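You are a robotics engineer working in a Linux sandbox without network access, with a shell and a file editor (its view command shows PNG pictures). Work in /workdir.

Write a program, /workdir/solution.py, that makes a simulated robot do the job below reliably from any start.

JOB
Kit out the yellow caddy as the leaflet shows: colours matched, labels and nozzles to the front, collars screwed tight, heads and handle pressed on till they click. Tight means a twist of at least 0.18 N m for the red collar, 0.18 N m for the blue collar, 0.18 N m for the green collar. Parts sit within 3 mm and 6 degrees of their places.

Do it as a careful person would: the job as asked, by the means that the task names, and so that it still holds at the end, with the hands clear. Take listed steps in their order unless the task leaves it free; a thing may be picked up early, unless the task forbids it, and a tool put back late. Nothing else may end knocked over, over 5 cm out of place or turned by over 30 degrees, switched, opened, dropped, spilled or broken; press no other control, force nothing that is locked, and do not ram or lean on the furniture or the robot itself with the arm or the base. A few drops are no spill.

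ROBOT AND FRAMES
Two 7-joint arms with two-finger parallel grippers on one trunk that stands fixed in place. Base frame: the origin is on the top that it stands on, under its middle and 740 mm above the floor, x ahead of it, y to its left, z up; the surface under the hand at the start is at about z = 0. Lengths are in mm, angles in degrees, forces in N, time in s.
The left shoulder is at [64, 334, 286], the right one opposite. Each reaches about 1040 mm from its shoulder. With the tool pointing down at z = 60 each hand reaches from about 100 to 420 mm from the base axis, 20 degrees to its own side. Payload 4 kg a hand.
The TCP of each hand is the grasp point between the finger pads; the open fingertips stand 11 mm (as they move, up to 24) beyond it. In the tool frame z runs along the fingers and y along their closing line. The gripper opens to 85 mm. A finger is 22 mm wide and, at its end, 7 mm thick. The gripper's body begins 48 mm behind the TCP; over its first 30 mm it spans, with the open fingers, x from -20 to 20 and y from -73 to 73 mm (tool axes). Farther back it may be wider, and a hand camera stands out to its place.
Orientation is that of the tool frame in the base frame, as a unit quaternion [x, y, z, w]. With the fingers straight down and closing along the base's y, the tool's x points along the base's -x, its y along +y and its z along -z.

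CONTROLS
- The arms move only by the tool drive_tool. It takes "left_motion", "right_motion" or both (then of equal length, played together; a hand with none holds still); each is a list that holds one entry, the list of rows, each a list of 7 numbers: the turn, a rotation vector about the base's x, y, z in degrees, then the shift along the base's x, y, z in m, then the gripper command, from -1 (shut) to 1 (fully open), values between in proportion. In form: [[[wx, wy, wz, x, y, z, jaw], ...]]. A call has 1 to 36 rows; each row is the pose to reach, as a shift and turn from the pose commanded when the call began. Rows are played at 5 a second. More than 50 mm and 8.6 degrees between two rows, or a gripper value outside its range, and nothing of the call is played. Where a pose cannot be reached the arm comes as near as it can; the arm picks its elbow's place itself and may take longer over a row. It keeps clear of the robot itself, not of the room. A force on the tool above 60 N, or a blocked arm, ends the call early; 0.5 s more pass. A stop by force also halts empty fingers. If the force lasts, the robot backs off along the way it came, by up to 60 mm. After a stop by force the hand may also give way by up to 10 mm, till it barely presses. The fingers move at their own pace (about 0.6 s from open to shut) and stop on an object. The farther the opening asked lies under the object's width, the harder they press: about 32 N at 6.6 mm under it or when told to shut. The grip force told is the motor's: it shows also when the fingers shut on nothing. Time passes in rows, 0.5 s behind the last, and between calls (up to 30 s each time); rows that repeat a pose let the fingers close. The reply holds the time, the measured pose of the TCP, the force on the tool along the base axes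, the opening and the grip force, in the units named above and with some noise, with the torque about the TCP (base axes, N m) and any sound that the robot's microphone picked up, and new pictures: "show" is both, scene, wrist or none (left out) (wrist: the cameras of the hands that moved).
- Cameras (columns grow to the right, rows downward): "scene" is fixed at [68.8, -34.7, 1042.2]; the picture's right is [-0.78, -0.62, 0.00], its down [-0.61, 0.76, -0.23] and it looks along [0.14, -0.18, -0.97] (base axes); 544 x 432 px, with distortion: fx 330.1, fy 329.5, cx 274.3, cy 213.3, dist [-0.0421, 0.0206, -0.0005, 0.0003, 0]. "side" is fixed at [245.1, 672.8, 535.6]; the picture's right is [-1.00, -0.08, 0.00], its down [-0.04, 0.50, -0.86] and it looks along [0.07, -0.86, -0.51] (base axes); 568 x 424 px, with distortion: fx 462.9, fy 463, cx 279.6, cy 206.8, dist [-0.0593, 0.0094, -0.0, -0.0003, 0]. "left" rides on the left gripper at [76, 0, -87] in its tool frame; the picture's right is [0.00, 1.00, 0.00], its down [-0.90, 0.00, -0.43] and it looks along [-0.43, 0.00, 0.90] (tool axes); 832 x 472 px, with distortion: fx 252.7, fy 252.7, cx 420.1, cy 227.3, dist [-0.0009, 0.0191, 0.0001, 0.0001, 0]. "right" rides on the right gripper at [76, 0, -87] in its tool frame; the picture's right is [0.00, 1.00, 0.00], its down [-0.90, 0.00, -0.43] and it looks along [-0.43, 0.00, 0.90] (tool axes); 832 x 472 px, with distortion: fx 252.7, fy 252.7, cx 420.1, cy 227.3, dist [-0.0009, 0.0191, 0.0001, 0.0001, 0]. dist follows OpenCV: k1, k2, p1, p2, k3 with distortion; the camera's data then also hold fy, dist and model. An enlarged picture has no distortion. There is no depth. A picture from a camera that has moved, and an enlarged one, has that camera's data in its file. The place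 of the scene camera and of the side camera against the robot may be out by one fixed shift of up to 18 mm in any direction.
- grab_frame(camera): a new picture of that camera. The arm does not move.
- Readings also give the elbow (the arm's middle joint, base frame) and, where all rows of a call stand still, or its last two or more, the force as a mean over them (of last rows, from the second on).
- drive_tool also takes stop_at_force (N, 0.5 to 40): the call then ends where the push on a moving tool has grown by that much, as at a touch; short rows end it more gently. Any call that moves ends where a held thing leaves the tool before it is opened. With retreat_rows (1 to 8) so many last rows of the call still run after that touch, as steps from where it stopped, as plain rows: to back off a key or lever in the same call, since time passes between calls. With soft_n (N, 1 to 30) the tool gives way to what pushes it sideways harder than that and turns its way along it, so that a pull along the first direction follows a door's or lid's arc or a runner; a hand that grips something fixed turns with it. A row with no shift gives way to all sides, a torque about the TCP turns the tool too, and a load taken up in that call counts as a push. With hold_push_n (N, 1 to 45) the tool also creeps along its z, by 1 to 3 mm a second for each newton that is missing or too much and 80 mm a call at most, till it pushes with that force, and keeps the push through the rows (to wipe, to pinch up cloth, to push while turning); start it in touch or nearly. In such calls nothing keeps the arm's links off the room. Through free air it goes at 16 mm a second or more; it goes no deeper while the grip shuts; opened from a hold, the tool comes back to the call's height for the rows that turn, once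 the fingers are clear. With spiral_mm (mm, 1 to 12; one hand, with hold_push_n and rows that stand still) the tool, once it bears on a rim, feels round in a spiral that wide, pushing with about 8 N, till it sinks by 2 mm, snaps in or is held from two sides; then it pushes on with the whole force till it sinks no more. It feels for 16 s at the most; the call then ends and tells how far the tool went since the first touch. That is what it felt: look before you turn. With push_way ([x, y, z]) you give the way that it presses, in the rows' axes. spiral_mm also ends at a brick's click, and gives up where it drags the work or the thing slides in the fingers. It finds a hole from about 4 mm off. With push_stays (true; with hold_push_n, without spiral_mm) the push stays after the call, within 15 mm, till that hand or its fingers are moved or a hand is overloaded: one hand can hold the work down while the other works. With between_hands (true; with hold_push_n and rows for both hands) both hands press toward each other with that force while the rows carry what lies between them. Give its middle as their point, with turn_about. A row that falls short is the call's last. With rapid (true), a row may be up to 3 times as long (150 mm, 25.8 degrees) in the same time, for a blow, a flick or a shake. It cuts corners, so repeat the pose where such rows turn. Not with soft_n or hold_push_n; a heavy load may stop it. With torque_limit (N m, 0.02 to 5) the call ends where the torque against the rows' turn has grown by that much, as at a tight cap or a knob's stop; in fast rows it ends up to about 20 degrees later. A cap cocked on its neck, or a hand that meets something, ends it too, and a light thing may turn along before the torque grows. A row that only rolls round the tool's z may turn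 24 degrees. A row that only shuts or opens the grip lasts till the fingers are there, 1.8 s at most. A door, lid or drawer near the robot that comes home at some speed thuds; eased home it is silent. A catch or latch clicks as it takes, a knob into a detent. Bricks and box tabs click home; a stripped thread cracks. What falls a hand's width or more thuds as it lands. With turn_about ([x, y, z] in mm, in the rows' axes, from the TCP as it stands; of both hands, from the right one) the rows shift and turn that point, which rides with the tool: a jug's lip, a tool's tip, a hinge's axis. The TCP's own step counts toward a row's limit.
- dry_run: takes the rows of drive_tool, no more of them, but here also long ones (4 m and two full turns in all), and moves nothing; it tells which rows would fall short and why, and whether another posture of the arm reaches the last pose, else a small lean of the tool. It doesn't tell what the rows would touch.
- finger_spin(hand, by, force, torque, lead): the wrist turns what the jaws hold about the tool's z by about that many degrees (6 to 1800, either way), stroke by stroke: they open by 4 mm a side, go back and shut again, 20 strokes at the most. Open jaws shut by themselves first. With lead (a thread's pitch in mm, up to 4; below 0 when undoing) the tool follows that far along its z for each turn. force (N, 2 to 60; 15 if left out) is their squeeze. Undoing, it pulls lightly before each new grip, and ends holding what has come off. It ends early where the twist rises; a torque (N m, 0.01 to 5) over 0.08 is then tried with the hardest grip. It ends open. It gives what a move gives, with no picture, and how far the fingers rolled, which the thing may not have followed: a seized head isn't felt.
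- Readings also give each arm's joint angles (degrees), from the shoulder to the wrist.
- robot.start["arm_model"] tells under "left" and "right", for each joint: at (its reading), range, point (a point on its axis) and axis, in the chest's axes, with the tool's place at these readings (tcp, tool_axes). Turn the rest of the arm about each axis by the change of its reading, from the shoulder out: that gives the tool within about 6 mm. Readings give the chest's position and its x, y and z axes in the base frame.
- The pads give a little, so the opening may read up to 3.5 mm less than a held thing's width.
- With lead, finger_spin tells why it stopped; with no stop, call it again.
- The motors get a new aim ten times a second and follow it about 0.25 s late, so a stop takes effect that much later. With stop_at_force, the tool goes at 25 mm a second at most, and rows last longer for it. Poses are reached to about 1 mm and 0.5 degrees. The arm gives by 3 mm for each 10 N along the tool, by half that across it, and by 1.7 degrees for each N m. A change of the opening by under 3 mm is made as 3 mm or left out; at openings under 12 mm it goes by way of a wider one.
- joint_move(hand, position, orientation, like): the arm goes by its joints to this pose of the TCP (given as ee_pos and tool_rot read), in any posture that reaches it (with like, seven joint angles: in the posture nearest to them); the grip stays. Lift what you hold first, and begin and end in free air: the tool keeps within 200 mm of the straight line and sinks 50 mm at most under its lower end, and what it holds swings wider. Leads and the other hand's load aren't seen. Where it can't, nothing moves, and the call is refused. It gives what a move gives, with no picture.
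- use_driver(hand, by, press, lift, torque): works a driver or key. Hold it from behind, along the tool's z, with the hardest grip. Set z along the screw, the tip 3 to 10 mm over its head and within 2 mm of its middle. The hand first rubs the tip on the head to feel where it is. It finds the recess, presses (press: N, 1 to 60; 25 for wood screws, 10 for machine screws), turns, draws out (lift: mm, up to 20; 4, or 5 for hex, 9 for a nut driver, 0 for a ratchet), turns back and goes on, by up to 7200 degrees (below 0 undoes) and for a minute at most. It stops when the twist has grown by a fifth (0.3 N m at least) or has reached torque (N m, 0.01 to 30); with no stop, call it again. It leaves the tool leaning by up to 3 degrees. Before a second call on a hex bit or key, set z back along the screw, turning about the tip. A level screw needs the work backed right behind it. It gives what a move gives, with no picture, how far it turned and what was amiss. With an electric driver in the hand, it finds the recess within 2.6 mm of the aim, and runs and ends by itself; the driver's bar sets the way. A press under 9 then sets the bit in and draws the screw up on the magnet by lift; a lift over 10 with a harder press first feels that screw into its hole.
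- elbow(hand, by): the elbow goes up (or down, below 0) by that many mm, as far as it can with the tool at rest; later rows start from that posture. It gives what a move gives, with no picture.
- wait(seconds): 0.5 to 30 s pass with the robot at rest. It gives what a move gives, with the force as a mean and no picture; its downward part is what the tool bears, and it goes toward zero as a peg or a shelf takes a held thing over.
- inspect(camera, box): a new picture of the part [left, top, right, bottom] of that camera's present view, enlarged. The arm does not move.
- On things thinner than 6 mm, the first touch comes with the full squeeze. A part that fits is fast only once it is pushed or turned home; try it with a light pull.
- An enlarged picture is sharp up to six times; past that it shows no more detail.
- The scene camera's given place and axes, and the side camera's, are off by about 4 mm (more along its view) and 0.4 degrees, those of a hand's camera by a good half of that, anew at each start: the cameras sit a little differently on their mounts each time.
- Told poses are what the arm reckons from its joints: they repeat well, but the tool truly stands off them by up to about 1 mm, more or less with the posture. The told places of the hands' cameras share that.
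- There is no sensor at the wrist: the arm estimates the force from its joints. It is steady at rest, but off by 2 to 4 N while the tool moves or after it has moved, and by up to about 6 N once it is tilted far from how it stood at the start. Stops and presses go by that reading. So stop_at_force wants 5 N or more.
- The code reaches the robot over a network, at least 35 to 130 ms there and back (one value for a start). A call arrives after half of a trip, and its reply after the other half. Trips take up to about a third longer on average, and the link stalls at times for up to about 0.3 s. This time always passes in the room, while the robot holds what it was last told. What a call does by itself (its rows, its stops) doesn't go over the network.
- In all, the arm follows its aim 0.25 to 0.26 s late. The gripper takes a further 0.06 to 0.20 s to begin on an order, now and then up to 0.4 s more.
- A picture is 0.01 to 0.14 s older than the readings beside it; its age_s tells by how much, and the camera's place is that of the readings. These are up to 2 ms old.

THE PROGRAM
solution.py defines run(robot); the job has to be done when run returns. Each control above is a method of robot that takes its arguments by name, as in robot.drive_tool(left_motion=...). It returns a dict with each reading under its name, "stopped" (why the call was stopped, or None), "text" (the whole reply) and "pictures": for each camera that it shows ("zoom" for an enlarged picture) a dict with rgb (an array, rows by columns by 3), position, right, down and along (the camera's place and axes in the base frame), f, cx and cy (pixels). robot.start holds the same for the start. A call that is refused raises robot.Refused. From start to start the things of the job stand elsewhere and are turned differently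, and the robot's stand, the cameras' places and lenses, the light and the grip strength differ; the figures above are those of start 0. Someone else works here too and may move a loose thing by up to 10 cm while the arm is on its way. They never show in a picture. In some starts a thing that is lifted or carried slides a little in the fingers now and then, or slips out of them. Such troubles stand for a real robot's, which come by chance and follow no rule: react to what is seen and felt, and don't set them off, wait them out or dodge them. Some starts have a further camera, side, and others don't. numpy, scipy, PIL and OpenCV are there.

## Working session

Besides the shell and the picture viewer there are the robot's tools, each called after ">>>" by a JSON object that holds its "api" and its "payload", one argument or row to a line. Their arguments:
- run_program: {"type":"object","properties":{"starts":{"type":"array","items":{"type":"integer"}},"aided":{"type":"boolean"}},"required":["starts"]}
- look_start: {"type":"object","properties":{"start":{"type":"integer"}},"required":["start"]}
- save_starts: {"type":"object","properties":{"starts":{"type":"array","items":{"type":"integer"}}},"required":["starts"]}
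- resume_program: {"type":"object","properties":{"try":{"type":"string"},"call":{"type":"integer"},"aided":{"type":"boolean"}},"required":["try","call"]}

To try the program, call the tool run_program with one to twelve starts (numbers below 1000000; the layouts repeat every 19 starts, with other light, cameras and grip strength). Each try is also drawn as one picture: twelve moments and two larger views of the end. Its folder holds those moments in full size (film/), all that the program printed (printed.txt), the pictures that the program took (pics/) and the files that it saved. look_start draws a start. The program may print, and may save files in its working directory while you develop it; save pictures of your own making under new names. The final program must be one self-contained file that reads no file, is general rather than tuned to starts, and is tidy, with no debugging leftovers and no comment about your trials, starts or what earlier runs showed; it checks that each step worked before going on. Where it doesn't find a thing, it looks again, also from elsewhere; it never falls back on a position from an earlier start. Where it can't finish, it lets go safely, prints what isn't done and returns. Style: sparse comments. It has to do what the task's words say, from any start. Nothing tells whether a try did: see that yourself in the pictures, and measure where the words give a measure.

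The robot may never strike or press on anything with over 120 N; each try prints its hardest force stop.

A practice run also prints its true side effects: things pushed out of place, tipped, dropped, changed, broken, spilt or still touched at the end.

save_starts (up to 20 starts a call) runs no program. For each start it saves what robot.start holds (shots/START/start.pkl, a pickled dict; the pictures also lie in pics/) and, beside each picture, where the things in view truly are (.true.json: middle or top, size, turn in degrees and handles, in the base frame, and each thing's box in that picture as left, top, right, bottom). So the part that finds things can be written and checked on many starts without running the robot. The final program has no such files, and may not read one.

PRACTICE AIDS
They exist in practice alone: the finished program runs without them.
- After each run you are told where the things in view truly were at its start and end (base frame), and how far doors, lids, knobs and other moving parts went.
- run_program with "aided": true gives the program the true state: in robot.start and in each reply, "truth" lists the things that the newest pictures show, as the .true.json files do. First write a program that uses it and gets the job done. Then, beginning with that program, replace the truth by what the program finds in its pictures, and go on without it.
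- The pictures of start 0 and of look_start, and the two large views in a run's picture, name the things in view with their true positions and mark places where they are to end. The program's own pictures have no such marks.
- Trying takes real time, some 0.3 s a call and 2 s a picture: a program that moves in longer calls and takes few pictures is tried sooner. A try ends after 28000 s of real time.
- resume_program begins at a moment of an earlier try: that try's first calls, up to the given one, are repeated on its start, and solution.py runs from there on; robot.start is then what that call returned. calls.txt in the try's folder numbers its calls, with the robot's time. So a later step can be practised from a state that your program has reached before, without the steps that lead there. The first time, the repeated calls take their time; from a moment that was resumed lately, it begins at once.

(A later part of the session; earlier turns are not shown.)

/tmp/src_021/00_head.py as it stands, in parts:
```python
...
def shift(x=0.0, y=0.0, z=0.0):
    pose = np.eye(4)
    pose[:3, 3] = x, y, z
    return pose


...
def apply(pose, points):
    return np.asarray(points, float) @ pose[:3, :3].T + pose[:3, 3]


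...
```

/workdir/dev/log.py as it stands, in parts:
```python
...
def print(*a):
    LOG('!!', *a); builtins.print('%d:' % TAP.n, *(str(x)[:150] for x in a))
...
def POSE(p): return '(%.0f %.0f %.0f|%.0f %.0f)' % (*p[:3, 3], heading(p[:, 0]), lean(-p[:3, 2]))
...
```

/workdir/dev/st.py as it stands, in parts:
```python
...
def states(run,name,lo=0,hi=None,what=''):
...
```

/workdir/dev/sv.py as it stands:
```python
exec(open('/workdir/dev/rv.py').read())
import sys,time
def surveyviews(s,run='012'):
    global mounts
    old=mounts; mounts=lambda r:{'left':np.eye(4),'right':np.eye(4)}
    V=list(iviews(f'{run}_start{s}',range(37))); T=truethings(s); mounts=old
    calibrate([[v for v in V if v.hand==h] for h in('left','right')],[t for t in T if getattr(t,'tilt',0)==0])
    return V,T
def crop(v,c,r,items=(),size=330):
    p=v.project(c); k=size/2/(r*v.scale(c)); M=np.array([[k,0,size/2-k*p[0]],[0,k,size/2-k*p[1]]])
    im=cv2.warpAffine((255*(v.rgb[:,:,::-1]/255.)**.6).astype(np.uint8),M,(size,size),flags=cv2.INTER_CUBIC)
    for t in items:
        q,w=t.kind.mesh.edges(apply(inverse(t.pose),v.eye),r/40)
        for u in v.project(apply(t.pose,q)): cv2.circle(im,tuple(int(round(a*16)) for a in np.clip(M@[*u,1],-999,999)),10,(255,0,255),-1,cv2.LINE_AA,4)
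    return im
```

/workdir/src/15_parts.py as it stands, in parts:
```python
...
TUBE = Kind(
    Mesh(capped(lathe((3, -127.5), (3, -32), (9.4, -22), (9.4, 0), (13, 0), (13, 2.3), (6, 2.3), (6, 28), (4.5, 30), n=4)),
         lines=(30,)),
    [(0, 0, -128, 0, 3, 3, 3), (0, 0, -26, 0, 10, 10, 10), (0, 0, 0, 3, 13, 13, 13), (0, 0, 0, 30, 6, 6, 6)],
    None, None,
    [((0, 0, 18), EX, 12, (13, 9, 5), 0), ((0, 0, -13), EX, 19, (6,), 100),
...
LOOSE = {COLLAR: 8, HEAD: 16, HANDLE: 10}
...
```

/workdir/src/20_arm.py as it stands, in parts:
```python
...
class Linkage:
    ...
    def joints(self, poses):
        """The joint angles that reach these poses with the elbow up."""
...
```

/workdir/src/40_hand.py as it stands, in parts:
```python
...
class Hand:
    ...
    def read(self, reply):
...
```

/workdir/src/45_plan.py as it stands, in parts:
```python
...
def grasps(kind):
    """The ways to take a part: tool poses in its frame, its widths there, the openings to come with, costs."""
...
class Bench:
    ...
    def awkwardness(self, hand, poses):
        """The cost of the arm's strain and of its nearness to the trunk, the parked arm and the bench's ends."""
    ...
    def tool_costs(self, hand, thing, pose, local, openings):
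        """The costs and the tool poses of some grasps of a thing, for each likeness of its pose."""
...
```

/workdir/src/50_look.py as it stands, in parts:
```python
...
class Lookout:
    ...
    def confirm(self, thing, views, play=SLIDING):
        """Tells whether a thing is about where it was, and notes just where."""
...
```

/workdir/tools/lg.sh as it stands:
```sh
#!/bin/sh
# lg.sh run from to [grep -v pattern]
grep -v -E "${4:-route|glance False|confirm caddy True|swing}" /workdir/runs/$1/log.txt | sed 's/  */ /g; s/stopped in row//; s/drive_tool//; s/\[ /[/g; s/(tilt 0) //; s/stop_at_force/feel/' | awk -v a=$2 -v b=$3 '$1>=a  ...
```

```bash
cd /workdir && for s in 55 56 57 58 59 60; do echo == $s; grep -E "tray|survey" runs/023_start$s/log.txt | cut -c1-220 | head -5; done
```

```text
== 55
  36    31   spot parts tray True at [ 286.4 -241.9   68.7] yaw -113 lean 0.0 sup 0.50
  36    31  survey [-0.04, -0.1, -5.48, 0.15, 0.07, 0.03] [0.48, -1.0, -0.78, 0.15, 0.21, 0.06][[1.5, -1.5, -0.2, 0.0], [1.5, 0.0, -0.6, -1.5], [1.3, 0.0, -1.5, -1.5]] cpu 55
== 56
  36    38   spot parts tray True at [ 293.9 -293.5   68.7] yaw -87 lean 0.0 sup 0.58
  36    38  survey [-1.37, 2.01, 3.29, 0.05, 0.14, 0.08] [-2.17, -0.41, -1.28, 0.09, 0.08, -0.07][[0.0, -1.5, -1.5, -0.8], [1.5, -1.5, 0.0, -1.0], [1.5, -1.5, 0.0, -1.5]] cpu 45
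== 57
  36    41   spot parts tray True at [ 280.3 -394.5   68.7] yaw -59 lean 0.0 sup 0.55
  36    41  survey [-0.27, 1.2, -2.6, 0.18, 0.16, -0.03] [-1.96, -1.59, 4.47, -0.01, -0.03, -0.02][[1.5, 0.0, -1.5, -1.5], [0.0, -1.0, -1.5, -1.5], [1.5, 0.0, 0.0, -1.5]] cpu 48
== 58
  37    33   spot parts tray True at [ 332.3 -163.9   68.7] yaw -99 lean 0.0 sup 0.54 cpu 3
  37    33  survey [-1.95, -1.68, -1.71, 0.13, -0.08, 0.29] [2.43, -2.67, -4.39, 0.07, 0.16, 0.11][[1.5, 0.0, 0.0, -1.5], [1.5, -1.0, -1.0, -1.5], [0.0, 0.0, -1.5, -1.5]] cpu 47
== 59
  37    42   spot parts tray False lost sup 0.36 cpu 3
  37    42   spot parts tray True at [ 315.7 -369.6   68.7] yaw -108 lean 0.1 sup 0.56
  37    42  survey [-0.58, 2.7, -3.99, -0.11, 0.01, -0.19] [-3.17, 0.59, 2.44, -0.05, 0.1, -0.08][[1.0, -0.5, -1.5, -1.5], [0.0, 0.0, -1.5, -1.5], [1.5, -1.2, 0.0, -1.5]] cpu 53
== 60
  37    42   spot parts tray True at [ 282.2 -358.7   68.7] yaw -94 lean 0.0 sup 0.54
  37    42  survey [-0.92, -2.91, 3.33, 0.02, 0.13, 0.35] [-0.31, -1.22, 4.16, -0.25, -0.19, 0.14][[1.5, -1.0, -1.5, -1.5], [1.5, -1.5, 0.0, -1.5], [1.5, -1.2, -0.9, -1.5]] cpu 41
```

```bash
cd /workdir && cat dev/show.py dev/st.py; cat tools/odd.py; python3 tools/odd.py runs/023_start56 | grep -v -E "spot|confirm .* False" | cut -c1-220 | head -40
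```

```text
# show.py run:func:n:word[:radius] ...  -> crops of the best view with the estimate drawn
exec(open('/workdir/dev/st.py').read())
ims=[]
for arg in sys.argv[1:]:
    run,f,n,w,*r=arg.split(':'); job,a,n=next(states(run,f,int(n),int(n),w)); t,vs=a[:2]; ok=getattr(job,f)(*a)
    c=t.middle if t.pose is not None else a[2]*[1,1,0]
    if len(r)>1: c=np.array(r[1:],float)
    v=max(vs,key=lambda v:v.shows(c+30*np.r_[np.eye(3),-np.eye(3)],job.bench.others(t)).mean()*v.scale(c)); print(arg,ok,c)
    ims.append(crop(v,c,float(r[0]) if r else 150,[t] if t.pose is not None else [],400))
while len(ims)%3 and len(ims)>3: ims.append(ims[0]*0)
cv2.imwrite('/tmp/a.png',np.vstack([np.hstack(ims[i:i+3]) for i in range(0,len(ims),3)]))
# states(run,name,lo,hi) -> yields (job, args, n) rebuilt from the run's log.pkl
exec(open('/workdir/dev/sv.py').read())
def POSE(p): return '(%.0f %.0f %.0f|%.0f %.0f)' % (*p[:3, 3], heading(p[:, 0]), lean(-p[:3, 2]))
def allp(path):
    f=open(path,'rb')
    while True:
        try: yield pickle.load(f)
        except EOFError: return
def vnums(a): return sum(map(vnums,a),[]) if isinstance(a,list) else [a['V']] if isinstance(a,dict) and 'V' in a else []
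def states(run,name,lo=0,hi=None,what=''):
    hi=(lo or 9999) if hi is None else hi
    S=[s for s in allp(f'/workdir/runs/{run}/log.pkl') if s['name']==name and lo<=s['n']<=hi and what in str(s['args'][:1])+str([h['held'] for h in s['hands'].values()])]
    class R: pass
    r=R(); r.start=next(allp(f'/workdir/runs/{run}/replies.pkl'))[2]
    for p in r.start['pictures'].values(): p['rgb']=cv2.imdecode(p['rgb'],1)
    need=sorted(set(vnums([s['args'] for s in S]))); it=iviews(run,need) if need else iter(()); V={}
    for s in S:
        while any(n not in V for n in vnums(s['args'])): v=next(it); V[v.n]=v
        for n in [n for n in V if n<min(vnums(s['args']) or [0])-25]: del V[n]
        job=Job(r); T={t.name:t for t in job.bench.things}; H={h.side:h for h in job.hands}
        def D(a): return [D(x) for x in a] if isinstance(a,list) else (T[a['T']] if 'T' in a else H[a['H']] if 'H' in a else V[a['V']]) if isinstance(a,dict) else a
        for d,o in ((s['things'],T),(s['hands'],H)):
            for k in d: vars(o[k]).update({a:D(b) for a,b in d[k].items()})
        job.bench.ground=s['ground']; job.origin=s['origin']; job.T=T; job.first_hold=s.get('first_hold',next((h.hold for h in job.hands if h.held),None))
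        if len(s['ground'])>4: job.bench.fence=ConvexHull(s['ground']).equations
        yield job,D(s['args']),s['n']
def err(t,v):
    W={CADDY:'cleaning caddy',BOTTLE:'sprayer bottle',TUBE:'dip tube',COLLAR:' collar',HEAD:'trigger head',BRUSH:'scrubbing',PUMICE:'pumice',HANDLE:'caddy handle'}
    c=t.middle
    X=[x for x in v.truth if W[t.kind] in x['name'] and (t.colour not in COLOURS or x['name'].startswith(t.colour))]
    if not X: return None,None
    x=min(X,key=lambda x:np.linalg.norm(c-x['centre'])); return c-x['centre'],x
# odd.py RUN... : only the unusual lines of a log
import sys,re
for run in sys.argv[1:]:
    run=run.rstrip('/').split('/')[-1]
    L=open(f'/workdir/runs/{run}/log.txt').read().split('\n'); print('==',run,L[-2].split()[:2]); prev=''
    for l in L:
        l=re.sub(' +',' ',l).strip().replace('[ ','[').replace('(tilt 0) ','').replace('drive_tool ','').replace('stop_at_force','feel').replace('stopped in row','')
        w=l.split(' ')
        if len(w)<3: continue
        if not w[0].isdigit(): print(l[:200]); continue
        n=int(w[0]); odd=False
        m=re.search(r'ERR \[([^\]]*)\]',l); e=[float(x) for x in m.group(1).split()] if m else [0,0,0]
        s=re.search(r'sup (\S+)',l); s=float(s.group(1)) if s else 1
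        if '!!' in l or 'REFUSED' in l or 'glance True' in l or ' stop (' in l: odd=True
        if 'False' in l and 'glance' not in l and n>37 and 'done=' not in l: odd=True
        if w[2]=='spot' and n>37: odd=True
        if n>37 and (max(abs(e[0]),abs(e[1]))>2.2 or abs(e[2])>2.7 or s<0.5) and 'glance' not in l: odd=True
        if w[2]=='check_hold':
            c=[float(x) for x in re.findall(r'\[([^\]]*)\]',l)[-1].split()]
            if max(map(abs,c))>2: odd=True
        if "'feel'" in l and "'feel'" in prev: odd=True
        if "'feel': 12" in l and 'FORCE' in l or "push_n': 45" in l or 'heard' in l and 'push' not in l or 'finger_spin' in l and 'torque asked' not in l: odd=True
        if odd and 'kitted' not in l: print(' '.join([w[0]]+w[2:])[:175])
        if w[2] not in('route','elbow'): prev=l
== 023_start56 ['5317', '7533']
150 inspect blue bottle True at [246. -29.7 84.9] yaw -88 lean 0.1 ERR [0. -0.7 2.9] -0.8 sup 0.77
510 !! Setback: the blue dip tube could not be taken
716 confirm green dip tube True at [350.4 -363.7 88.7] yaw -22 lean 0.0 ERR [8.4 -8.7 0.7] 0.0 sup 0.61
721 confirm green dip tube True at [352.9 -348.1 88.7] yaw -22 lean 0.0 ERR [10.9 6.9 0.7] 0.0 sup 0.58
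725 confirm green dip tube True at [348.3 -344.9 88.7] yaw -22 lean 0.0 ERR [6.3 10.1 0.7] 0.0 sup 0.58
725 !! Setback: the green dip tube could not be taken
1088 !! Setback: the blue dip tube could not be taken
1431 !! Setback: the green dip tube could not be taken
1846 !! Setback: the blue dip tube could not be taken
2220 !! Setback: the green dip tube could not be taken
2633 !! Setback: the blue dip tube could not be taken
2915 confirm green dip tube True at [348. -345.8 88.7] yaw 22 lean 0.0 ERR [6. 9.2 0.7] 0.0 sup 0.55
2917 confirm green dip tube True at [349.2 -346.5 88.7] yaw 22 lean 0.0 ERR [7.2 8.5 0.7] 0.0 sup 0.45
2933 check_hold green dip tube at [249.7 -120.6 259.3] yaw -42 lean 0.3 ERR [2.7 3.4 -0.7] 0.0 (tilt 2) sup 0.40 [0. 0. 0. 0. -0. 0.]
2981 glance True sup 0.82
3017 glance True sup 0.79
3026 glance True sup 0.54
3031 glance True sup 0.76
3098 glance True sup 0.74
3458 glance True sup 0.78
3470 glance True sup 0.61
3474 !! Setback: the blue dip tube is nowhere to be seen
3503 glance True sup 0.55 cpu 8
3660 glance True sup 0.76
3801 glance True sup 0.70
3919 !! Setback: the blue dip tube is nowhere to be seen
4005 glance True sup 0.58
4010 glance True sup 0.75
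4276 !! Setback: the blue dip tube is nowhere to be seen
4590 glance True sup 0.59
4603 !! Setback: the blue dip tube is nowhere to be seen
4931 !! Setback: the blue dip tube is nowhere to be seen
4989 confirm blue dip tube True at [512.3 22.4 4.8] yaw 176 lean 84.2 ERR [271.3 -40.6 -98.2] 0.0 sup 0.45
4989 confirm blue dip tube True at [514.2 23.2 4.8] yaw 178 lean 84.2 ERR [273.2 -39.8 -98.2] 0.0 sup 0.44
5051 glance True sup 0.52
5307 !! Setback: the blue dip tube is nowhere to be seen
5317 !! Not done: blue dip tube, red collar, blue collar, green collar, red head, blue head, green head, brush, pumice block, handle
```

```bash
cd /workdir && export OMP_NUM_THREADS=1 OPENBLAS_NUM_THREADS=1
cat dev/sv.py | head -40; python3 - <<'E'
exec(open('/workdir/dev/st.py').read())
ims=[]
for n in (156,196,301,716):
    job,a,n=next(states('023_start56','confirm',n,n,'tube')); t,vs=a[:2]; ok=job.confirm(*a); v=vs[-1]
    ims.append(crop(v,apply(t.pose,[0,0,-10]),60,[t],400)); print(n,ok,POSE(v.tool))
cv2.imwrite('/tmp/a.png',np.vstack([np.hstack(ims[:2]),np.hstack(ims[2:])]))
E
```

```text
exec(open('/workdir/dev/rv.py').read())
import sys,time
def surveyviews(s,run='012'):
    global mounts
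    old=mounts; mounts=lambda r:{'left':np.eye(4),'right':np.eye(4)}
    V=list(iviews(f'{run}_start{s}',range(37))); T=truethings(s); mounts=old
    calibrate([[v for v in V if v.hand==h] for h in('left','right')],[t for t in T if getattr(t,'tilt',0)==0])
    return V,T
def crop(v,c,r,items=(),size=330):
    p=v.project(c); k=size/2/(r*v.scale(c)); M=np.array([[k,0,size/2-k*p[0]],[0,k,size/2-k*p[1]]])
    im=cv2.warpAffine((255*(v.rgb[:,:,::-1]/255.)**.6).astype(np.uint8),M,(size,size),flags=cv2.INTER_CUBIC)
    for t in items:
        q,w=t.kind.mesh.edges(apply(inverse(t.pose),v.eye),r/40)
        for u in v.project(apply(t.pose,q)): cv2.circle(im,tuple(int(round(a*16)) for a in np.clip(M@[*u,1],-999,999)),10,(255,0,255),-1,cv2.LINE_AA,4)
    return im
156 True (326 -231 237|-167 8)
196 False (361 -287 238|10 15)Traceback (most recent call last):
  File "<stdin>", line 4, in <module>
  File "<string>", line 23, in states
  File "<string>", line 21, in D
  File "<string>", line 21, in D
KeyError: 255
```

View /tmp/a.png

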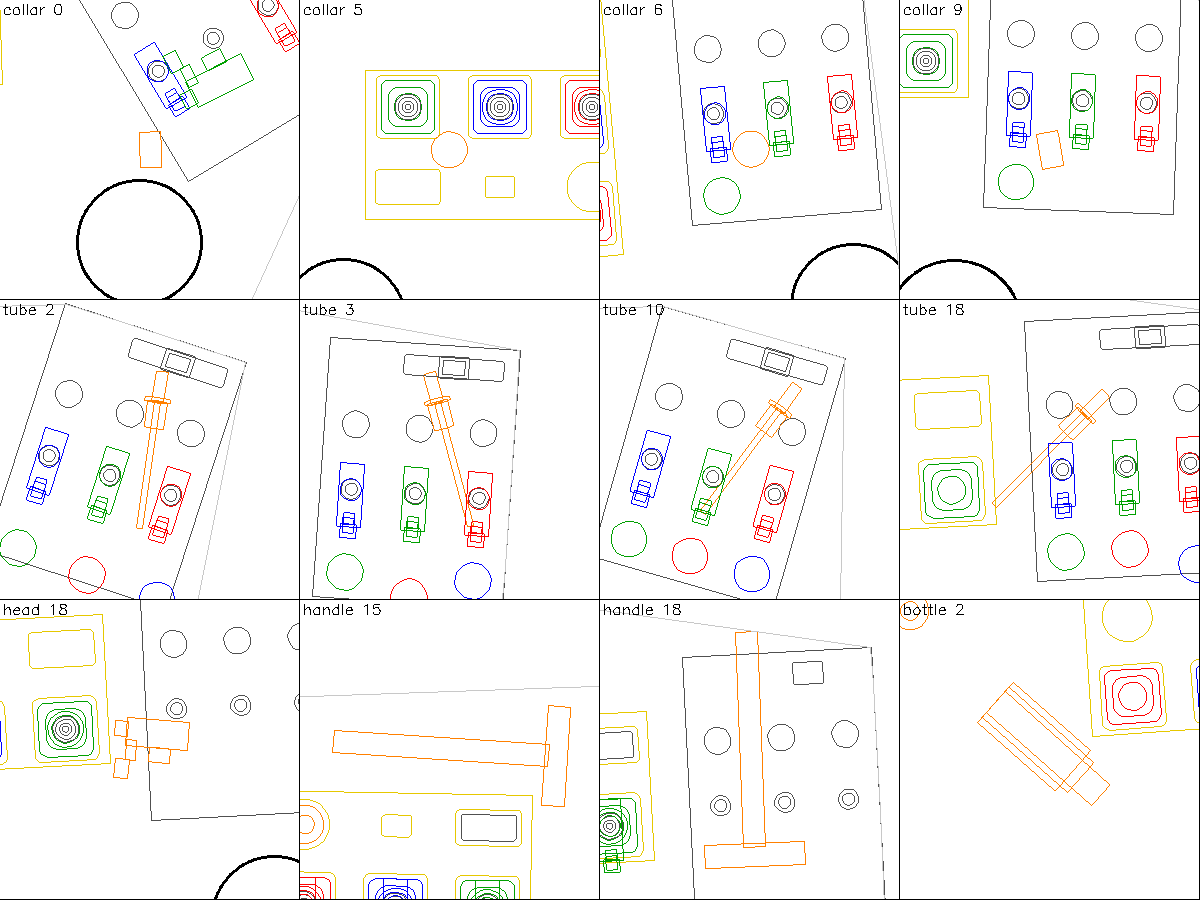

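```bash
cd /workdir && export OMP_NUM_THREADS=1 OPENBLAS_NUM_THREADS=1; sed -i "s/else V\[a\['V'\]\]) if/else V.get(a['V'])) if/" dev/st.py; rm /tmp/a.png; python3 - <<'E'
exec(open('/workdir/dev/st.py').read())
ims=[]
for n in (156,196,301,716):
    job,a,n=next(states('023_start56','confirm',n,n,'tube')); t,vs=a[:2]; ok=job.confirm(*a); v=vs[-1]
    ims.append(crop(v,apply(t.pose,[0,0,-10]),60,[t],400)); print(n,ok,POSE(v.tool))
cv2.imwrite('/tmp/a.png',np.vstack([np.hstack(ims[:2]),np.hstack(ims[2:])]))
E
grep -h "transfer.*tube" runs/019*/log.txt runs/023_start5[58]/log.txt| cut -c1-100 | head -30; sed -n '/^TUBE/,/^COLLAR/p' src/15_parts.py; sed -n '/^TUBE/,/^COLLAR/p' /tmp/src_021/15_parts.py
```

```text
156 True (326 -231 237|-167 8)
196 False (361 -287 238|10 15)
301 False (360 -289 239|7 15)
716 False (364 -351 238|8 15)
 170   257    transfer red dip tube left (386 -107 167|-24 0) w 12/28 c 0
 195   293    transfer green dip tube left (377 -171 167|14 0) w 12/28 c 0
 216   327    transfer blue dip tube right (367 -234 166|-32 0) w 12/28 c 0
 116   190    transfer red dip tube right (378 -323 167|98 0) w 12/28 c 0
 138   226    transfer blue dip tube right (358 -384 167|123 0) w 12/28 c 0
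 160   261    transfer green dip tube right (338 -445 167|-51 0) w 12/28 c 0
 127   188    transfer blue dip tube right (317 -185 167|33 0) w 12/28 c 0
 153   235    transfer red dip tube right (323 -248 167|33 0) w 12/28 c 0
 174   268    transfer green dip tube right (329 -312 167|-22 0) w 12/28 c 0
 145   228    transfer red dip tube right (344 -246 167|16 0) w 12/28 c 0
 174   278    transfer green dip tube right (327 -308 167|17 0) w 12/28 c 0
 194   310    transfer blue dip tube right (310 -369 171|33 0) w 12/28 c 12
 140   223    transfer blue dip tube right (360 -348 168|133 0) w 12/28 c 0
 162   257    transfer green dip tube right (347 -410 167|119 0) w 12/28 c 0
 184   291    transfer red dip tube right (335 -473 167|-42 0) w 12/28 c 0
 217   299    transfer red dip tube right (355 -200 167|37 8) w 12/28 c 0
 262   369    transfer blue dip tube right (332 -262 171|-24 15) w 12/28 c 12
 309   430    transfer blue dip tube right (332 -261 171|-16 15) w 12/28 c 12
 373   522    transfer blue dip tube right (332 -260 171|-15 15) w 12/28 c 12
 434   614    transfer blue dip tube right (332 -260 171|-15 15) w 12/28 c 12
 496   705    transfer blue dip tube right (332 -260 171|-15 15) w 12/28 c 12
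 558   795    transfer blue dip tube right (332 -260 171|-15 15) w 12/28 c 12
 582   835    transfer green dip tube right (307 -319 171|-14 15) w 12/28 c 12
 627   891    transfer green dip tube left (327 -257 167|-78 8) w 12/28 c 0
 701  1000    transfer blue dip tube right (306 -318 171|-8 15) w 12/28 c 12
 777  1104    transfer blue dip tube right (306 -318 171|-8 15) w 12/28 c 12
 849  1202    transfer blue dip tube right (306 -318 171|-10 15) w 12/28 c 12
 875  1240    transfer blue dip tube right (310 -307 171|-10 15) w 12/28 c 12
 877  1242    transfer blue dip tube right (300 -303 170|-10 23) w 12/28 c 12
 932  1312    transfer blue dip tube right (306 -318 171|-8 15) w 12/28 c 12
TUBE = Kind(
    Mesh(capped(lathe((3, -127.5), (3, -32), (9.4, -22), (9.4, 0), (13, 0), (13, 2.3), (6, 2.3), (6, 28), (4.5, 30), n=4)),
         lines=(30,)),
    [(0, 0, -128, 0, 3, 3, 3), (0, 0, -26, 0, 10, 10, 10), (0, 0, 0, 3, 13, 13, 13), (0, 0, 0, 30, 6, 6, 6)],
    None, None,
    [((0, 0, 18), EX, 12, (13, 9, 5), 0), ((0, 0, -13), EX, 19, (6,), 100),
     *[((0, 0, z), EX, 6, (2.5,), 150 - z) for z in range(-45, -125, -15)]],
    [turn(EX, 85.5)], 24, False, 0.9, 0.8)
TUBE.rests[0] = shift(z=137.5 - RACK_TOP)

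COLLAR = Kind(
TUBE = Kind(
    Mesh(capped(lathe((3, -127.5), (3, -32), (9.4, -22), (9.4, 0), (13, 0), (13, 2.3), (6, 2.3), (6, 28), (4.5, 30), n=4)),
         lines=(30,)),
    [(0, 0, -128, 0, 3, 3, 3), (0, 0, -26, 0, 10, 10, 10), (0, 0, 0, 3, 13, 13, 13), (0, 0, 0, 30, 6, 6, 6)],
    None, None,
    [((0, 0, 18), EX, 12, (13, 9, 5), 0), ((0, 0, -13), EX, 19, (6,), 100), *[((0, 0, z), EX, 6, (2.5,), 200) for z in (-50, -95)]],
    [turn(EX, 85.5)], 24, False, 0.9, 0.8)
TUBE.rests[0] = shift(z=137.5 - RACK_TOP)

COLLAR = Kind(
```

View /tmp/a.png

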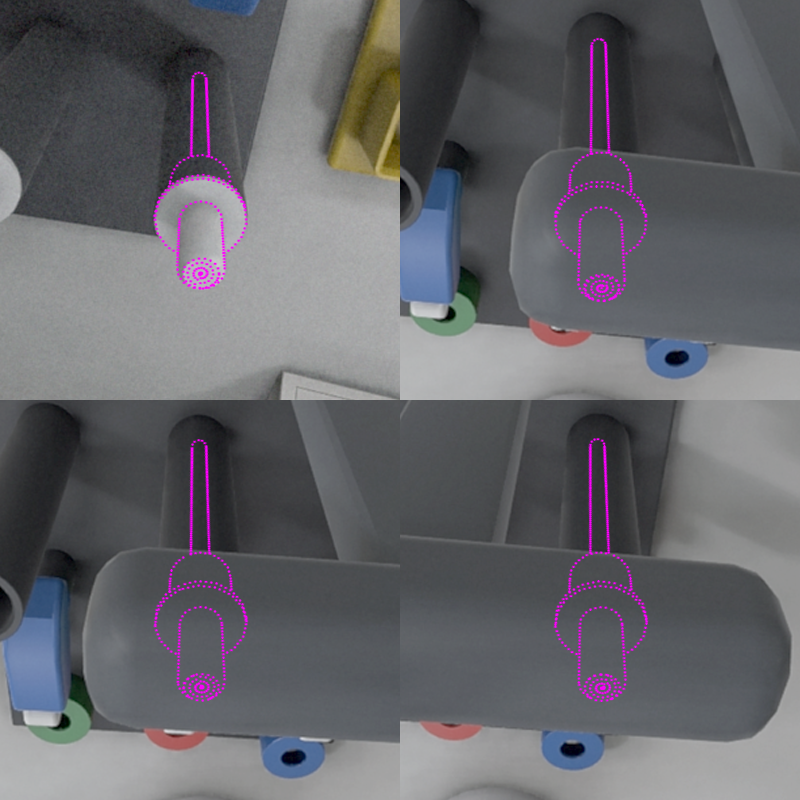

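```bash
cd /workdir && export OMP_NUM_THREADS=1 OPENBLAS_NUM_THREADS=1; cat src/20_arm.py; diff /tmp/src_021/20_arm.py src/20_arm.py; python3 - <<'E'
exec(open('/workdir/dev/st.py').read())
job,a,n=next(states('023_start56','transfer',174,174,'tube')); t=a[0]; b=job.bench
for h in job.hands:
    local,w,op,base=grasps(TUBE)
    cost,tools=b.tool_costs(h,t,t.pose,local,op); cost=cost+base
    for k in range(0,24):
        j=cost[k].argmin()
        if cost[k,j]<200: 
            T=tools[k,j]; P=np.array([T,shift(z=180)@T,T@shift(z=-70)])
            print(h.side,POSE(T),'%.0f'%cost[k,j],'awk',b.awkwardness(h,P).round(),'q2',h.linkage.joints(P)[:,1].round(),'q7',h.linkage.joints(P)[0,6].round())
E
```

```text
# ---------------------------------------------------------------- kinematics

class Linkage:
    """One arm's joints, taken from the robot's own model."""

    def __init__(self, model, chest):
        back, points, axes = chest, [], []
        for point, axis, angle in zip(np.array(model["point"]), np.array(model["axis"]), model["at"]):
            points.append(apply(back, point))
            axes.append(back[:3, :3] @ axis)
            back = back @ shift(*point) @ turn(axis, -angle) @ shift(*-point)
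        tool = shift(*model["tcp"])
        tool[:3, :3] = Rotation.from_matrix(np.transpose(model["tool_axes"])).as_matrix()
        self.points, self.axes, self.tool = np.array(points), unit(np.array(axes)), back @ tool
        self.low, self.high = np.transpose(model["range"])
        self.signs = np.sign(self.axes.sum(1))
        self.shoulder = np.r_[points[0][:2], points[1][2]]
        self.lengths = np.diff([points[1][2], points[3][2], points[5][2], self.tool[2, 3]])

    def joints(self, poses):
        """The joint angles that reach these poses with the elbow up."""
        upper, fore, hand = self.lengths
        wrist = poses[:, :3, 3] - hand * poses[:, :3, 2] - self.shoulder
        span = np.linalg.norm(wrist, axis=1)
        bend = np.arccos(np.clip((span ** 2 - upper ** 2 - fore ** 2) / (2 * upper * fore), -1, 1))
        swing = np.arctan2(wrist[:, 1], wrist[:, 0])
        bow = np.arccos(wrist[:, 2] / span) - np.arctan2(fore * np.sin(bend), upper + fore * np.cos(bend))
        forearm = Rotation.from_euler("ZY", np.c_[swing, bow + bend]).inv().as_matrix()
        rest = forearm @ poses[:, :3, :3] @ self.tool[:3, :3].T
        side = np.where(rest[:, 0, 2] < 0, -1, 1)
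        angles = (swing, bow, 0 * bow, bend, np.arctan2(side * rest[:, 1, 2], side * rest[:, 0, 2]),
                  side * np.arccos(np.clip(rest[:, 2, 2], -1, 1)), np.arctan2(side * rest[:, 2, 1], -side * rest[:, 2, 0]))
        return np.degrees(np.transpose(angles)) * self.signs

    def elbows(self, joints):
        swing, bow = np.radians(joints * self.signs)[:, :2].T
        return self.shoulder + self.lengths[0] * np.c_[np.sin(bow) * np.cos(swing), np.sin(bow) * np.sin(swing), np.cos(bow)]

    def strain(self, joints):
        """A cost that grows toward the joints' limits and as the upper arm leans back."""
        spare = np.minimum(joints - self.low - [40, 98, 0, 12, 0, 3, 0], self.high - joints - [40, 5, 0, 1.5, 0, 2, 0])
        cost = ramp(spare, np.array([30, 10, 1, 8, 1, 6, 40]), 0) ** 2 @ [20, 20, 0, 20, 0, 20, 50] + (joints[..., 4] / 25) ** 2
        cost += 15 * ramp(joints[..., 1], 10, 0)
        return cost + (spare.min(-1) < 0) * (NEVER - 100 * spare.min(-1))
43c43
<         spare = np.minimum(joints - self.low - [40, 98, 0, 12, 0, 3, -6], self.high - joints - [40, 5, 0, 1.5, 0, 2, -6])
---
>         spare = np.minimum(joints - self.low - [40, 98, 0, 12, 0, 3, 0], self.high - joints - [40, 5, 0, 1.5, 0, 2, 0])
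44a45
>         cost += 15 * ramp(joints[..., 1], 10, 0)
left (340 -280 167|85 45) 109 awk [15.  9. 12.] q2 [40. 27. 32.] q7 -75.0
left (337 -282 168|100 37) 83 awk [ 9. 14.  7.] q2 [37. 26. 28.] q7 -122.0
left (334 -285 169|130 30) 80 awk [10. 20. 10.] q2 [39. 30. 31.] q7 144.0
left (336 -290 167|145 15) 46 awk [ 8. 11.  8.] q2 [48. 46. 43.] q7 141.0
left (336 -290 167|160 15) 40 awk [7. 7. 7.] q2 [50. 51. 46.] q7 124.0
left (334 -291 167|175 22) 51 awk [8. 8. 8.] q2 [52. 51. 48.] q7 101.0
left (340 -280 167|-95 45) 107 awk [15.  9. 12.] q2 [40. 27. 32.] q7 105.0
left (337 -284 169|-80 30) 56 awk [7. 7. 6.] q2 [39. 30. 31.] q7 34.0
left (338 -289 167|-65 15) 35 awk [7. 7. 6.] q2 [46. 43. 41.] q7 -1.0
left (337 -289 167|-50 15) 36 awk [7. 7. 6.] q2 [47. 44. 41.] q7 -20.0
left (336 -290 167|-35 15) 37 awk [7. 7. 7.] q2 [48. 46. 43.] q7 -39.0
left (336 -290 167|-20 15) 38 awk [7. 7. 7.] q2 [50. 51. 46.] q7 -56.0
left (334 -291 167|-5 22) 52 awk [8. 8. 8.] q2 [52. 51. 48.] q7 -79.0
right (337 -294 167|55 15) 58 awk [10. 15. 15.] q2 [  4. -11.  -5.] q7 80.0
right (336 -299 169|70 30) 73 awk [ 3. 16. 13.] q2 [10. -7.  3.] q7 131.0
right (340 -280 167|85 45) 74 awk [1. 1. 1.] q2 [32. 16. 30.] q7 24.0
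right (337 -284 169|100 30) 53 awk [ 2. 12.  1.] q2 [18.  3. 13.] q7 40.0
right (338 -289 167|115 15) 50 awk [ 3. 15. 14.] q2 [ 8. -5.  1.] q7 73.0
right (339 -291 167|130 0) 44 awk [ 2. 15. 13.] q2 [ 8. -4.  1.] q7 122.0
right (339 -291 167|145 0) 37 awk [ 2. 15. 13.] q2 [ 8. -4.  1.] q7 137.0
right (337 -291 167|160 7) 58 awk [10. 19. 17.] q2 [ 4. -9. -4.] q7 142.0
right (337 -291 167|175 7) 125 awk [32. 42. 39.] q2 [  4. -10.  -5.] q7 162.0
right (337 -292 167|-155 8) 102 awk [24. 34. 31.] q2 [ 4. -9. -5.] q7 -157.0
right (338 -292 167|-140 8) 52 awk [ 8. 17. 15.] q2 [ 5. -9. -4.] q7 -137.0
right (337 -294 167|-125 15) 59 awk [10. 15. 15.] q2 [  4. -11.  -5.] q7 -100.0
right (336 -299 169|-110 30) 71 awk [ 3. 16. 13.] q2 [10. -7.  3.] q7 -49.0
right (340 -280 167|-95 45) 102 awk [15.  2. 11.] q2 [32. 16. 30.] q7 -156.0
right (337 -284 169|-80 30) 57 awk [ 3. 12.  1.] q2 [18.  3. 13.] q7 -140.0
right (338 -289 167|-65 15) 51 awk [ 3. 15. 14.] q2 [ 8. -5.  1.] q7 -107.0
right (338 -290 167|-50 7) 45 awk [ 6. 15. 15.] q2 [ 6. -7. -1.] q7 -74.0
right (339 -291 171|-35 0) 45 awk [ 3. 15. 13.] q2 [ 8. -4.  1.] q7 -43.0
right (342 -292 167|-20 15) 36 awk [0. 5. 0.] q2 [18.  7. 14.] q7 -18.0
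right (342 -292 167|-5 15) 20 awk [0. 4. 0.] q2 [19.  7. 15.] q7 -8.0
right (342 -291 167|10 15) 19 awk [0. 4. 0.] q2 [19.  8. 15.] q7 1.0
right (340 -291 167|25 7) 25 awk [ 0. 13.  3.] q2 [13.  2.  8.] q7 13.0
right (339 -291 167|40 0) 36 awk [ 2. 15. 13.] q2 [ 8. -4.  1.] q7 32.0
```

```bash
cd /workdir && python3 tools/odd.py runs/023_start58 | cut -c1-200 | head -30; tools/lg.sh 023_start55 1330 1800 "route|glance False|confirm caddy True|swing|elbow" | cut -c1-170 | head -90
```

```text
== 023_start58 ['749', '1204']
178 confirm caddy True at [325.6 143.7 27.5] yaw -85 lean 0.1 ERR [1.6 -2.3 -1.5] -0.6 sup 0.59
178 inspect red bottle True at [277.8 231.3 86. ] yaw -85 lean 0.6 ERR [-0.2 -1.7 4. ] -0.6 sup 0.65
178 inspect blue bottle True at [286.1 140.9 87.3] yaw -86 lean 0.5 ERR [0.1 -1.1 5.3] -1.8 sup 0.60
178 inspect green bottle True at [295.2 49.8 86.3] yaw -84 lean 0.5 ERR [-0.8 -1.2 4.3] 0.8 sup 0.65
186 transfer pumice block left (153 361 62|25 31) w 55/71 c 0 stop (140 -100 0|30 180) cpu 13
228 check_hold pumice block at [139.2 -96.5 94.5] yaw 28 lean 10.0 ERR [0.2 3.5 -7.5] -2.4 (tilt 1) sup 0.84 [1.2 -0.1 3.5 2.3 -10.1 1.1]
232 check_hold pumice block at [141.1 -101.1 103.3] yaw 31 lean 3.8 ERR [0.1 0.9 -3.7] -0.5 (tilt 11) sup 0.82 [-1.2 0.1 -3.6 -1.2 3.4 -0.2]
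252 check_hold green dip tube at [296.5 48.8 259.1] yaw -115 lean 0.5 ERR [0.5 0.8 0.1] -0.0 sup 0.49 [-0.3 0.1 -0.2 0. -0.4 0. ]
326 confirm red bottle True at [278.6 231.6 86. ] yaw -85 lean 0.6 ERR [0.6 -1.4 4. ] -0.8 sup 0.64
334 inspect red dip tube True at [277.5 232. 100. ] yaw -100 lean 0.1 ERR [-1.5 0. -3. ] 0.0 sup 0.55
360 . finger_spin {'by': 300} right [294.9, 50.0, 165.6] F [4.9, 0.3, -2.1] w 54.0 ['fingers rolled: 300.0', 'strokes: 3']
363 . finger_spin {'by': 300} right [295.2, 50.3, 163.2] F [3.8, 1.3, -1.9] w 51.8 ['fingers rolled: 300.0', 'strokes: 3']
387 confirm red dip tube True at [280. 230.5 100. ] yaw -100 lean 0.1 ERR [1. -1.5 -3. ] 0.0 sup 0.59
482 . finger_spin {'by': 300} right [285.0, 142.2, 167.3] F [1.8, 1.9, -1.8] w 53.6 ['fingers rolled: 300.0', 'strokes: 3']
486 . finger_spin {'by': 300} right [284.7, 140.4, 164.6] F [0.6, 0.7, -2.3] w 53.6 ['fingers rolled: 300.0', 'strokes: 3']
506 . finger_spin {'by': 300} right [277.0, 232.4, 165.1] F [1.7, 2.7, -1.1] w 54.0 ['fingers rolled: 300.0', 'strokes: 3']
509 . finger_spin {'by': 300} right [277.5, 232.8, 162.3] F [3.3, 1.8, -0.8] w 53.6 ['fingers rolled: 300.0', 'strokes: 3']
1910 blue collar True at [248.9 58.5 153. ] yaw -62 lean 0.3 ERR [-0.1 -0.5 -2. ] 0.0 sup 0.88
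1915  {'feel': 12} right [248.1, 58.4, 167.2] F [0.3, -0.5, 0.5] w 51.9 []
1917 blue collar w 35.2 q [47.6 27.2 -23. 101.3 12.7 53.5 -17.6]
1946 finger_spin {'by': 300} right [248.8, 58.5, 165.5] F [0.7, -0.4, 1.1] w 52.4 ['fingers rolled: 300.0', 'strokes: 3']
1973 finger_spin {'by': 300} right [248.8, 57.8, 163.1] F [0.0, 1.0, 0.0] w 53.9 ['fingers rolled: 300.0', 'strokes: 3']
1995 finger_spin {'by': 300} right [248.0, 58.1, 162.0] F [0.6, -0.6, 1.0] w 53.2 ['fingers rolled: 147.0', 'strokes: 3', 'stopped: the twist at the wrist rose to the tor
1998 blue collar True at [249.9 59.2 144.7] yaw -92 lean 0.1 ERR [-0.1 -0.8 -1.3] 0.0 sup 0.87
1998 ======== blue collar done=True
1998 red collar right (253 151 170|43 0) w 36/52 c 0
2002 red collar True at [251.9 150.7 153.9] yaw -107 lean 0.2 ERR [-0.1 -0.3 -1.1] -0.0 sup 0.87
2008  {'feel': 12} right [252.1, 151.0, 168.3] F [-0.1, -0.5, 1.4] w 52.4 []
2009 red collar w 36.1 q [64.7 35.1 -5.6 84.1 3.8 60.6 -28. ]
2037 finger_spin {'by': 300} right [251.4, 150.3, 166.4] F [0.9, -0.1, 0.0] w 53.9 ['fingers rolled: 300.0', 'strokes: 3']
2064 finger_spin {'by': 300} right [252.2, 150.3, 162.9] F [1.3, -0.4, -0.1] w 53.7 ['fingers rolled: 300.0', 'strokes: 3']
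2086 finger_spin {'by': 300} right [252.6, 149.8, 161.8] F [1.2, 1.2, 0.2] w 53.2 ['fingers rolled: 119.0', 'strokes: 3', 'stopped: the twist at the wrist rose to the tor
2089 red collar True at [253.3 150.5 144.6] yaw -92 lean 0.2 ERR [-0.7 -0.5 -1.4] -0.0 sup 0.89
2089 ======== red collar done=True
2089 blue head left (292 -175 73|-23 4) w 24.0/40.0 c 0
2120 red head True at [233. -285. 38.6] yaw -113 lean 3.7 ERR [-4. -1. -7.4] -0.0 (tilt 4) sup 0.81
2120 True sup 0.81
2120 blue head left (292 -175 73|-23 4) w 24.0/40.0 c 0
2125 blue head True at [284.8 -165.1 46.6] yaw -112 lean 3.7 ERR [-1.2 0.9 0.6] -0.2 (tilt 4) sup 0.85
2125 blue head left (293 -168 73|-22 4) w 24.0/40.0 c 0
2126 blue head True at [284.8 -164.9 46.6] yaw -112 lean 3.7 ERR [-1.2 1.1 0.6] -0.2 (tilt 4) sup 0.82
2130  {'feel': 12} left [293.4, -168.2, 72.2] F [-0.1, -1.2, 1.8] w 39.6 []
2132 blue head w 24.4 q [56.2 49.2 -13.3 77.5 8.7 57.5 -47.9] cpu 3
2138 blue head at [239.7 59.7 222.3] yaw -92 lean 0.7 ERR [-1.3 -0.3 0.3] -0.2 sup 0.67 [0.3 -0.1 0.3 -0.4 0.4 0.6]
2138 blue collar True at [248.3 59.9 144.7] yaw -92 lean 0.1 ERR [-1.7 -0.1 -1.3] 0.0 sup 0.87
2144  {'feel': 7} left [249.1, 58.7, 209.5] F [1.2, -2.5, -0.6] w 24.4 [' 10 (left hand): FORCE']
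2146  {'hold_push_n': 25} left [249.0, 58.3, 199.7] F [-3.5, 1.2, 24.5] w 24.0 []
2148  {'hold_push_n': 35} left [249.7, 57.3, 194.3] F [-2.8, 1.4, 34.7] w 24.0 ['heard: snap']
2151  {'hold_push_n': 4} left [249.3, 58.4, 194.5] F [0.6, -2.6, 3.7] w 24.0 []
2155 blue head True at [237.9 59.4 167.9] yaw -92 lean 0.7 ERR [-1.1 0.4 -1.1] -0.1 (tilt 1) sup 0.83
2155 ======== blue head done=True cpu 4
2155 green head left (265 -232 73|-23 4) w 24.0/40.0 c 0
2162 green head True at [259.9 -224. 46.6] yaw -112 lean 3.7 ERR [-1.1 1. 0.6] 0.3 (tilt 4) sup 0.84
2162 green head left (267 -227 73|-22 4) w 24.0/40.0 c 0
2163 green head True at [260.2 -223.6 46.6] yaw -112 lean 3.7 ERR [-0.8 1.4 0.6] 0.2 (tilt 4) sup 0.83
2168  {'feel': 12} left [267.1, -226.2, 72.3] F [1.0, -1.4, -1.2] w 40.5 []
2169 green head w 24.4 q [64.9 50.2 -11.3 74.7 14.1 53.7 -58.8]
2175 green head at [236.8 -32.9 222.3] yaw -92 lean 1.2 ERR [-1.2 0.1 -0.7] -0.5 (tilt 1) sup 0.73 [0.4 -0.1 0.4 -0.8 0.7 0.9]
2175 green collar True at [245.4 -32.5 146. ] yaw -92 lean 0.2 ERR [-1.6 0.5 0. ] 0.0 sup 0.83
2181  {'feel': 7} left [243.7, -33.1, 207.5] F [0.7, 0.0, 7.5] w 24.4 []
2183  {'hold_push_n': 25} left [244.6, -33.4, 194.8] F [-2.3, 2.4, 24.4] w 24.0 ['heard: snap']
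2185  {'hold_push_n': 4} left [244.5, -33.0, 194.8] F [-0.8, -1.4, 5.7] w 24.0 []
2190 green head True at [235.3 -32.5 168.5] yaw -91 lean 0.1 ERR [-1.7 -0.5 -0.5] -0.2 (tilt 1) sup 0.83
2190 ======== green head done=True
2190 red head left (240 -288 65|-23 4) w 24.0/40.0 c 0
2196 red head True at [233.1 -282.1 38.6] yaw -112 lean 3.7 ERR [-3.9 1.9 -7.4] 0.7 (tilt 5) sup 0.72
2202  {'feel': 12} left [240.1, -284.7, 65.0] F [0.6, -1.7, 0.6] w 40.0 []
2203 red head w 24.0 q [70.9 57.1 -9.9 60.5 13.2 61.6 -60.1]
2212 red head at [238.8 151.7 224.4] yaw -91 lean 7.3 ERR [-7.2 0.7 -5.6] 1.0 (tilt 1) sup 0.49 [0.2 -0.4 -0.1 -0.4 -7.4 -0.4]
2212 red collar True at [252. 151.1 144.6] yaw -92 lean 0.2 ERR [-2. 0.1 -1.4] -0.0 sup 0.87
2215 red head at [246.6 150.3 213.1] yaw -91 lean 19.3 ERR [-0.4 -0.7 -16.9] 1.9 (tilt 7) sup 0.58 [-1. 0.3 7.8 -0.7 19.6 -1.1]
2215 red collar True at [252.1 151.2 144.6] yaw -92 lean 0.2 ERR [-1.9 0.2 -1.4] -0.0 sup 0.88
2225 red head at [238. 151.8 234.7] yaw -95 lean 24.5 ERR [-9. 0.8 -3.3] -1.0 (tilt 13) sup 0.51 [3.9 0.8 -6.6 1.6 -24. 3.2]
2225 red collar True at [251.3 151.1 144.6] yaw -92 lean 0.2 ERR [-2.7 0.1 -1.4] -0.0 sup 0.88
2229 red head at [248.9 151.5 211.2] yaw -93 lean 24.7 ERR [0.9 0.5 -17.8] -1.8 (tilt 12) sup 0.55 [-1.1 -0.3 8.3 -0.1 24.7 1.1]
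2229 red collar True at [252.4 151.2 144.6] yaw -92 lean 0.2 ERR [-1.6 0.2 -1.4] -0.0 sup 0.87
2229 Setback: the red head could not be lined up
2242 red head at [283.2 -172.1 99.3] yaw -111 lean 4.1 ERR [-5.8 0.9 -16.7] -0.0 (tilt 10) sup 0.59 [0.2 0.5 0.3 -2. 0.2 -2.1]
2248  {'feel': 7} left [295.2, -175.6, 83.1] F [-0.2, -0.5, -0.3] w 24.0 [' 17 (left hand): FORCE']
2281 red head True at [274.6 -187.1 35.7] yaw 73 lean 128.2 ERR [-0.4 -0.1 -0.3] 0.2 (tilt 128) sup 0.67 cpu 6
2322 red head True at [274.7 -186.7 36. ] yaw 72 lean 127.5 ERR [-0.3 0.3 0. ] -0.6 (tilt 128) sup 0.64 cpu 8
2322 red head left (272 -199 38|-102 9) w 71.5/79.5 c 68 stop (383 295 12|-60 90) cpu 10
2343 handle True at [376.6 -304.3 125.2] yaw -113 lean 0.0 ERR [-1.4 0.7 0.2] -0.5 sup 0.79
2343 True sup 0.79
2343 red head left (272 -199 38|-102 9) w 71.5/79.5 c 68 stop (383 295 12|-60 90) cpu 10
2359 red head True at [274.6 -186.6 36.3] yaw 72 lean 128.0 ERR [-0.4 0.4 0.3] -0.5 (tilt 128) sup 0.65
2359 red head True at [274.5 -186.5 36.3] yaw 72 lean 128.0 ERR [-0.5 0.5 0.3] -1.4 (tilt 128) sup 0.80
2365  {'feel': 12} left [271.9, -198.7, 39.1] F [0.2, -1.0, 0.3] w 80.1 []
2366 red head w 73.9 q [67.6 54.8 -8.8 71.9 16.8 59.8 20.8] cpu 22
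2386 red head at [380. 279.4 38.8] yaw -112 lean 88.8 ERR [0. 0.4 -0.2] 55.5 (tilt 90) sup 0.84 [0.3 0.3 0.1 -1.4 1.1 -1.3]
2390  {'feel': 7} left [384.3, 273.9, 23.0] F [0.2, -1.3, 2.6] w 73.9 [' 5 (left hand): FORCE']
2397 ======== red head done=False cpu 39
2397 red head right (393 257 19|120 60) w 71.5/85.0 c 55 stop (294 -175 35|-113 176) cpu 10
2424  {} left [371.4, 327.4, 408.4] F [1.0, -1.3, -0.2] w 85.1 ['left hand out of reach, approached as far as the arm can: row 4 (row 4: joint 5, 7 at its end (1 is at th
2424  {} left [371.5, 326.4, 408.3] F [1.2, -1.1, 0.3] w 85.1 ['left hand out of reach, approached as far as the arm can: row 1 (row 1: joint 5, 7 at its end (1 is at the
2427 Setback: the left hand fell short
2450 red head True at [380.8 279.5 12. ] yaw 44 lean 90.5 ERR [-1.2 -1.5 0. ] 55.9 (tilt 90) sup 0.64 cpu 8
2505 red head True at [381. 279.9 12.5] yaw 121 lean 90.5 ERR [-1. -1.1 0.5] 133.5 (tilt 90) sup 0.67 cpu 8
2505 red head right (394 256 20|118 60) w 71.5/85.0 c 55 stop (294 -175 35|-113 176) cpu 10
2533 red head True at [381.1 280. 12.6] yaw 118 lean 90.3 ERR [-0.9 -1. 0.6] 130.0 (tilt 90) sup 0.67
2533 red head True at [381.4 279.9 12.6] yaw 118 lean 90.3 ERR [-0.6 -1.1 0.6] 130.0 (tilt 90) sup 0.79
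2537  {'feel': 12} right [393.4, 257.0, 19.9] F [0.2, -3.5, 1.5] w 85.1 []
2540 red head w 71.3 q [30.3 71.1 -12.9 73.9 -67.1 53.2 135.7] cpu 11
2551 red head at [284.3 -172.3 98.4] yaw -113 lean 1.7 ERR [0.3 0.7 0.4] 0.4 sup 0.82 [1.7 1.2 1.9 1.7 -1.3 -2.1]
2556  {'feel': 7} right [283.3, -163.1, 94.1] F [1.3, -0.6, 1.4] w 71.3 [' 9 (right hand): FORCE']
2561 red head at [283.8 -170.9 110.5] yaw -114 lean 3.7 ERR [0.8 0.1 0.5] 0.2 (tilt 3) sup 0.81 [-0. 0. -0. 0.1 0.1 0.1]
2566  {'feel': 7} right [283.4, -162.9, 94.2] F [3.4, -0.7, 1.0] w 71.3 [' 9 (right hand): FORCE']
```

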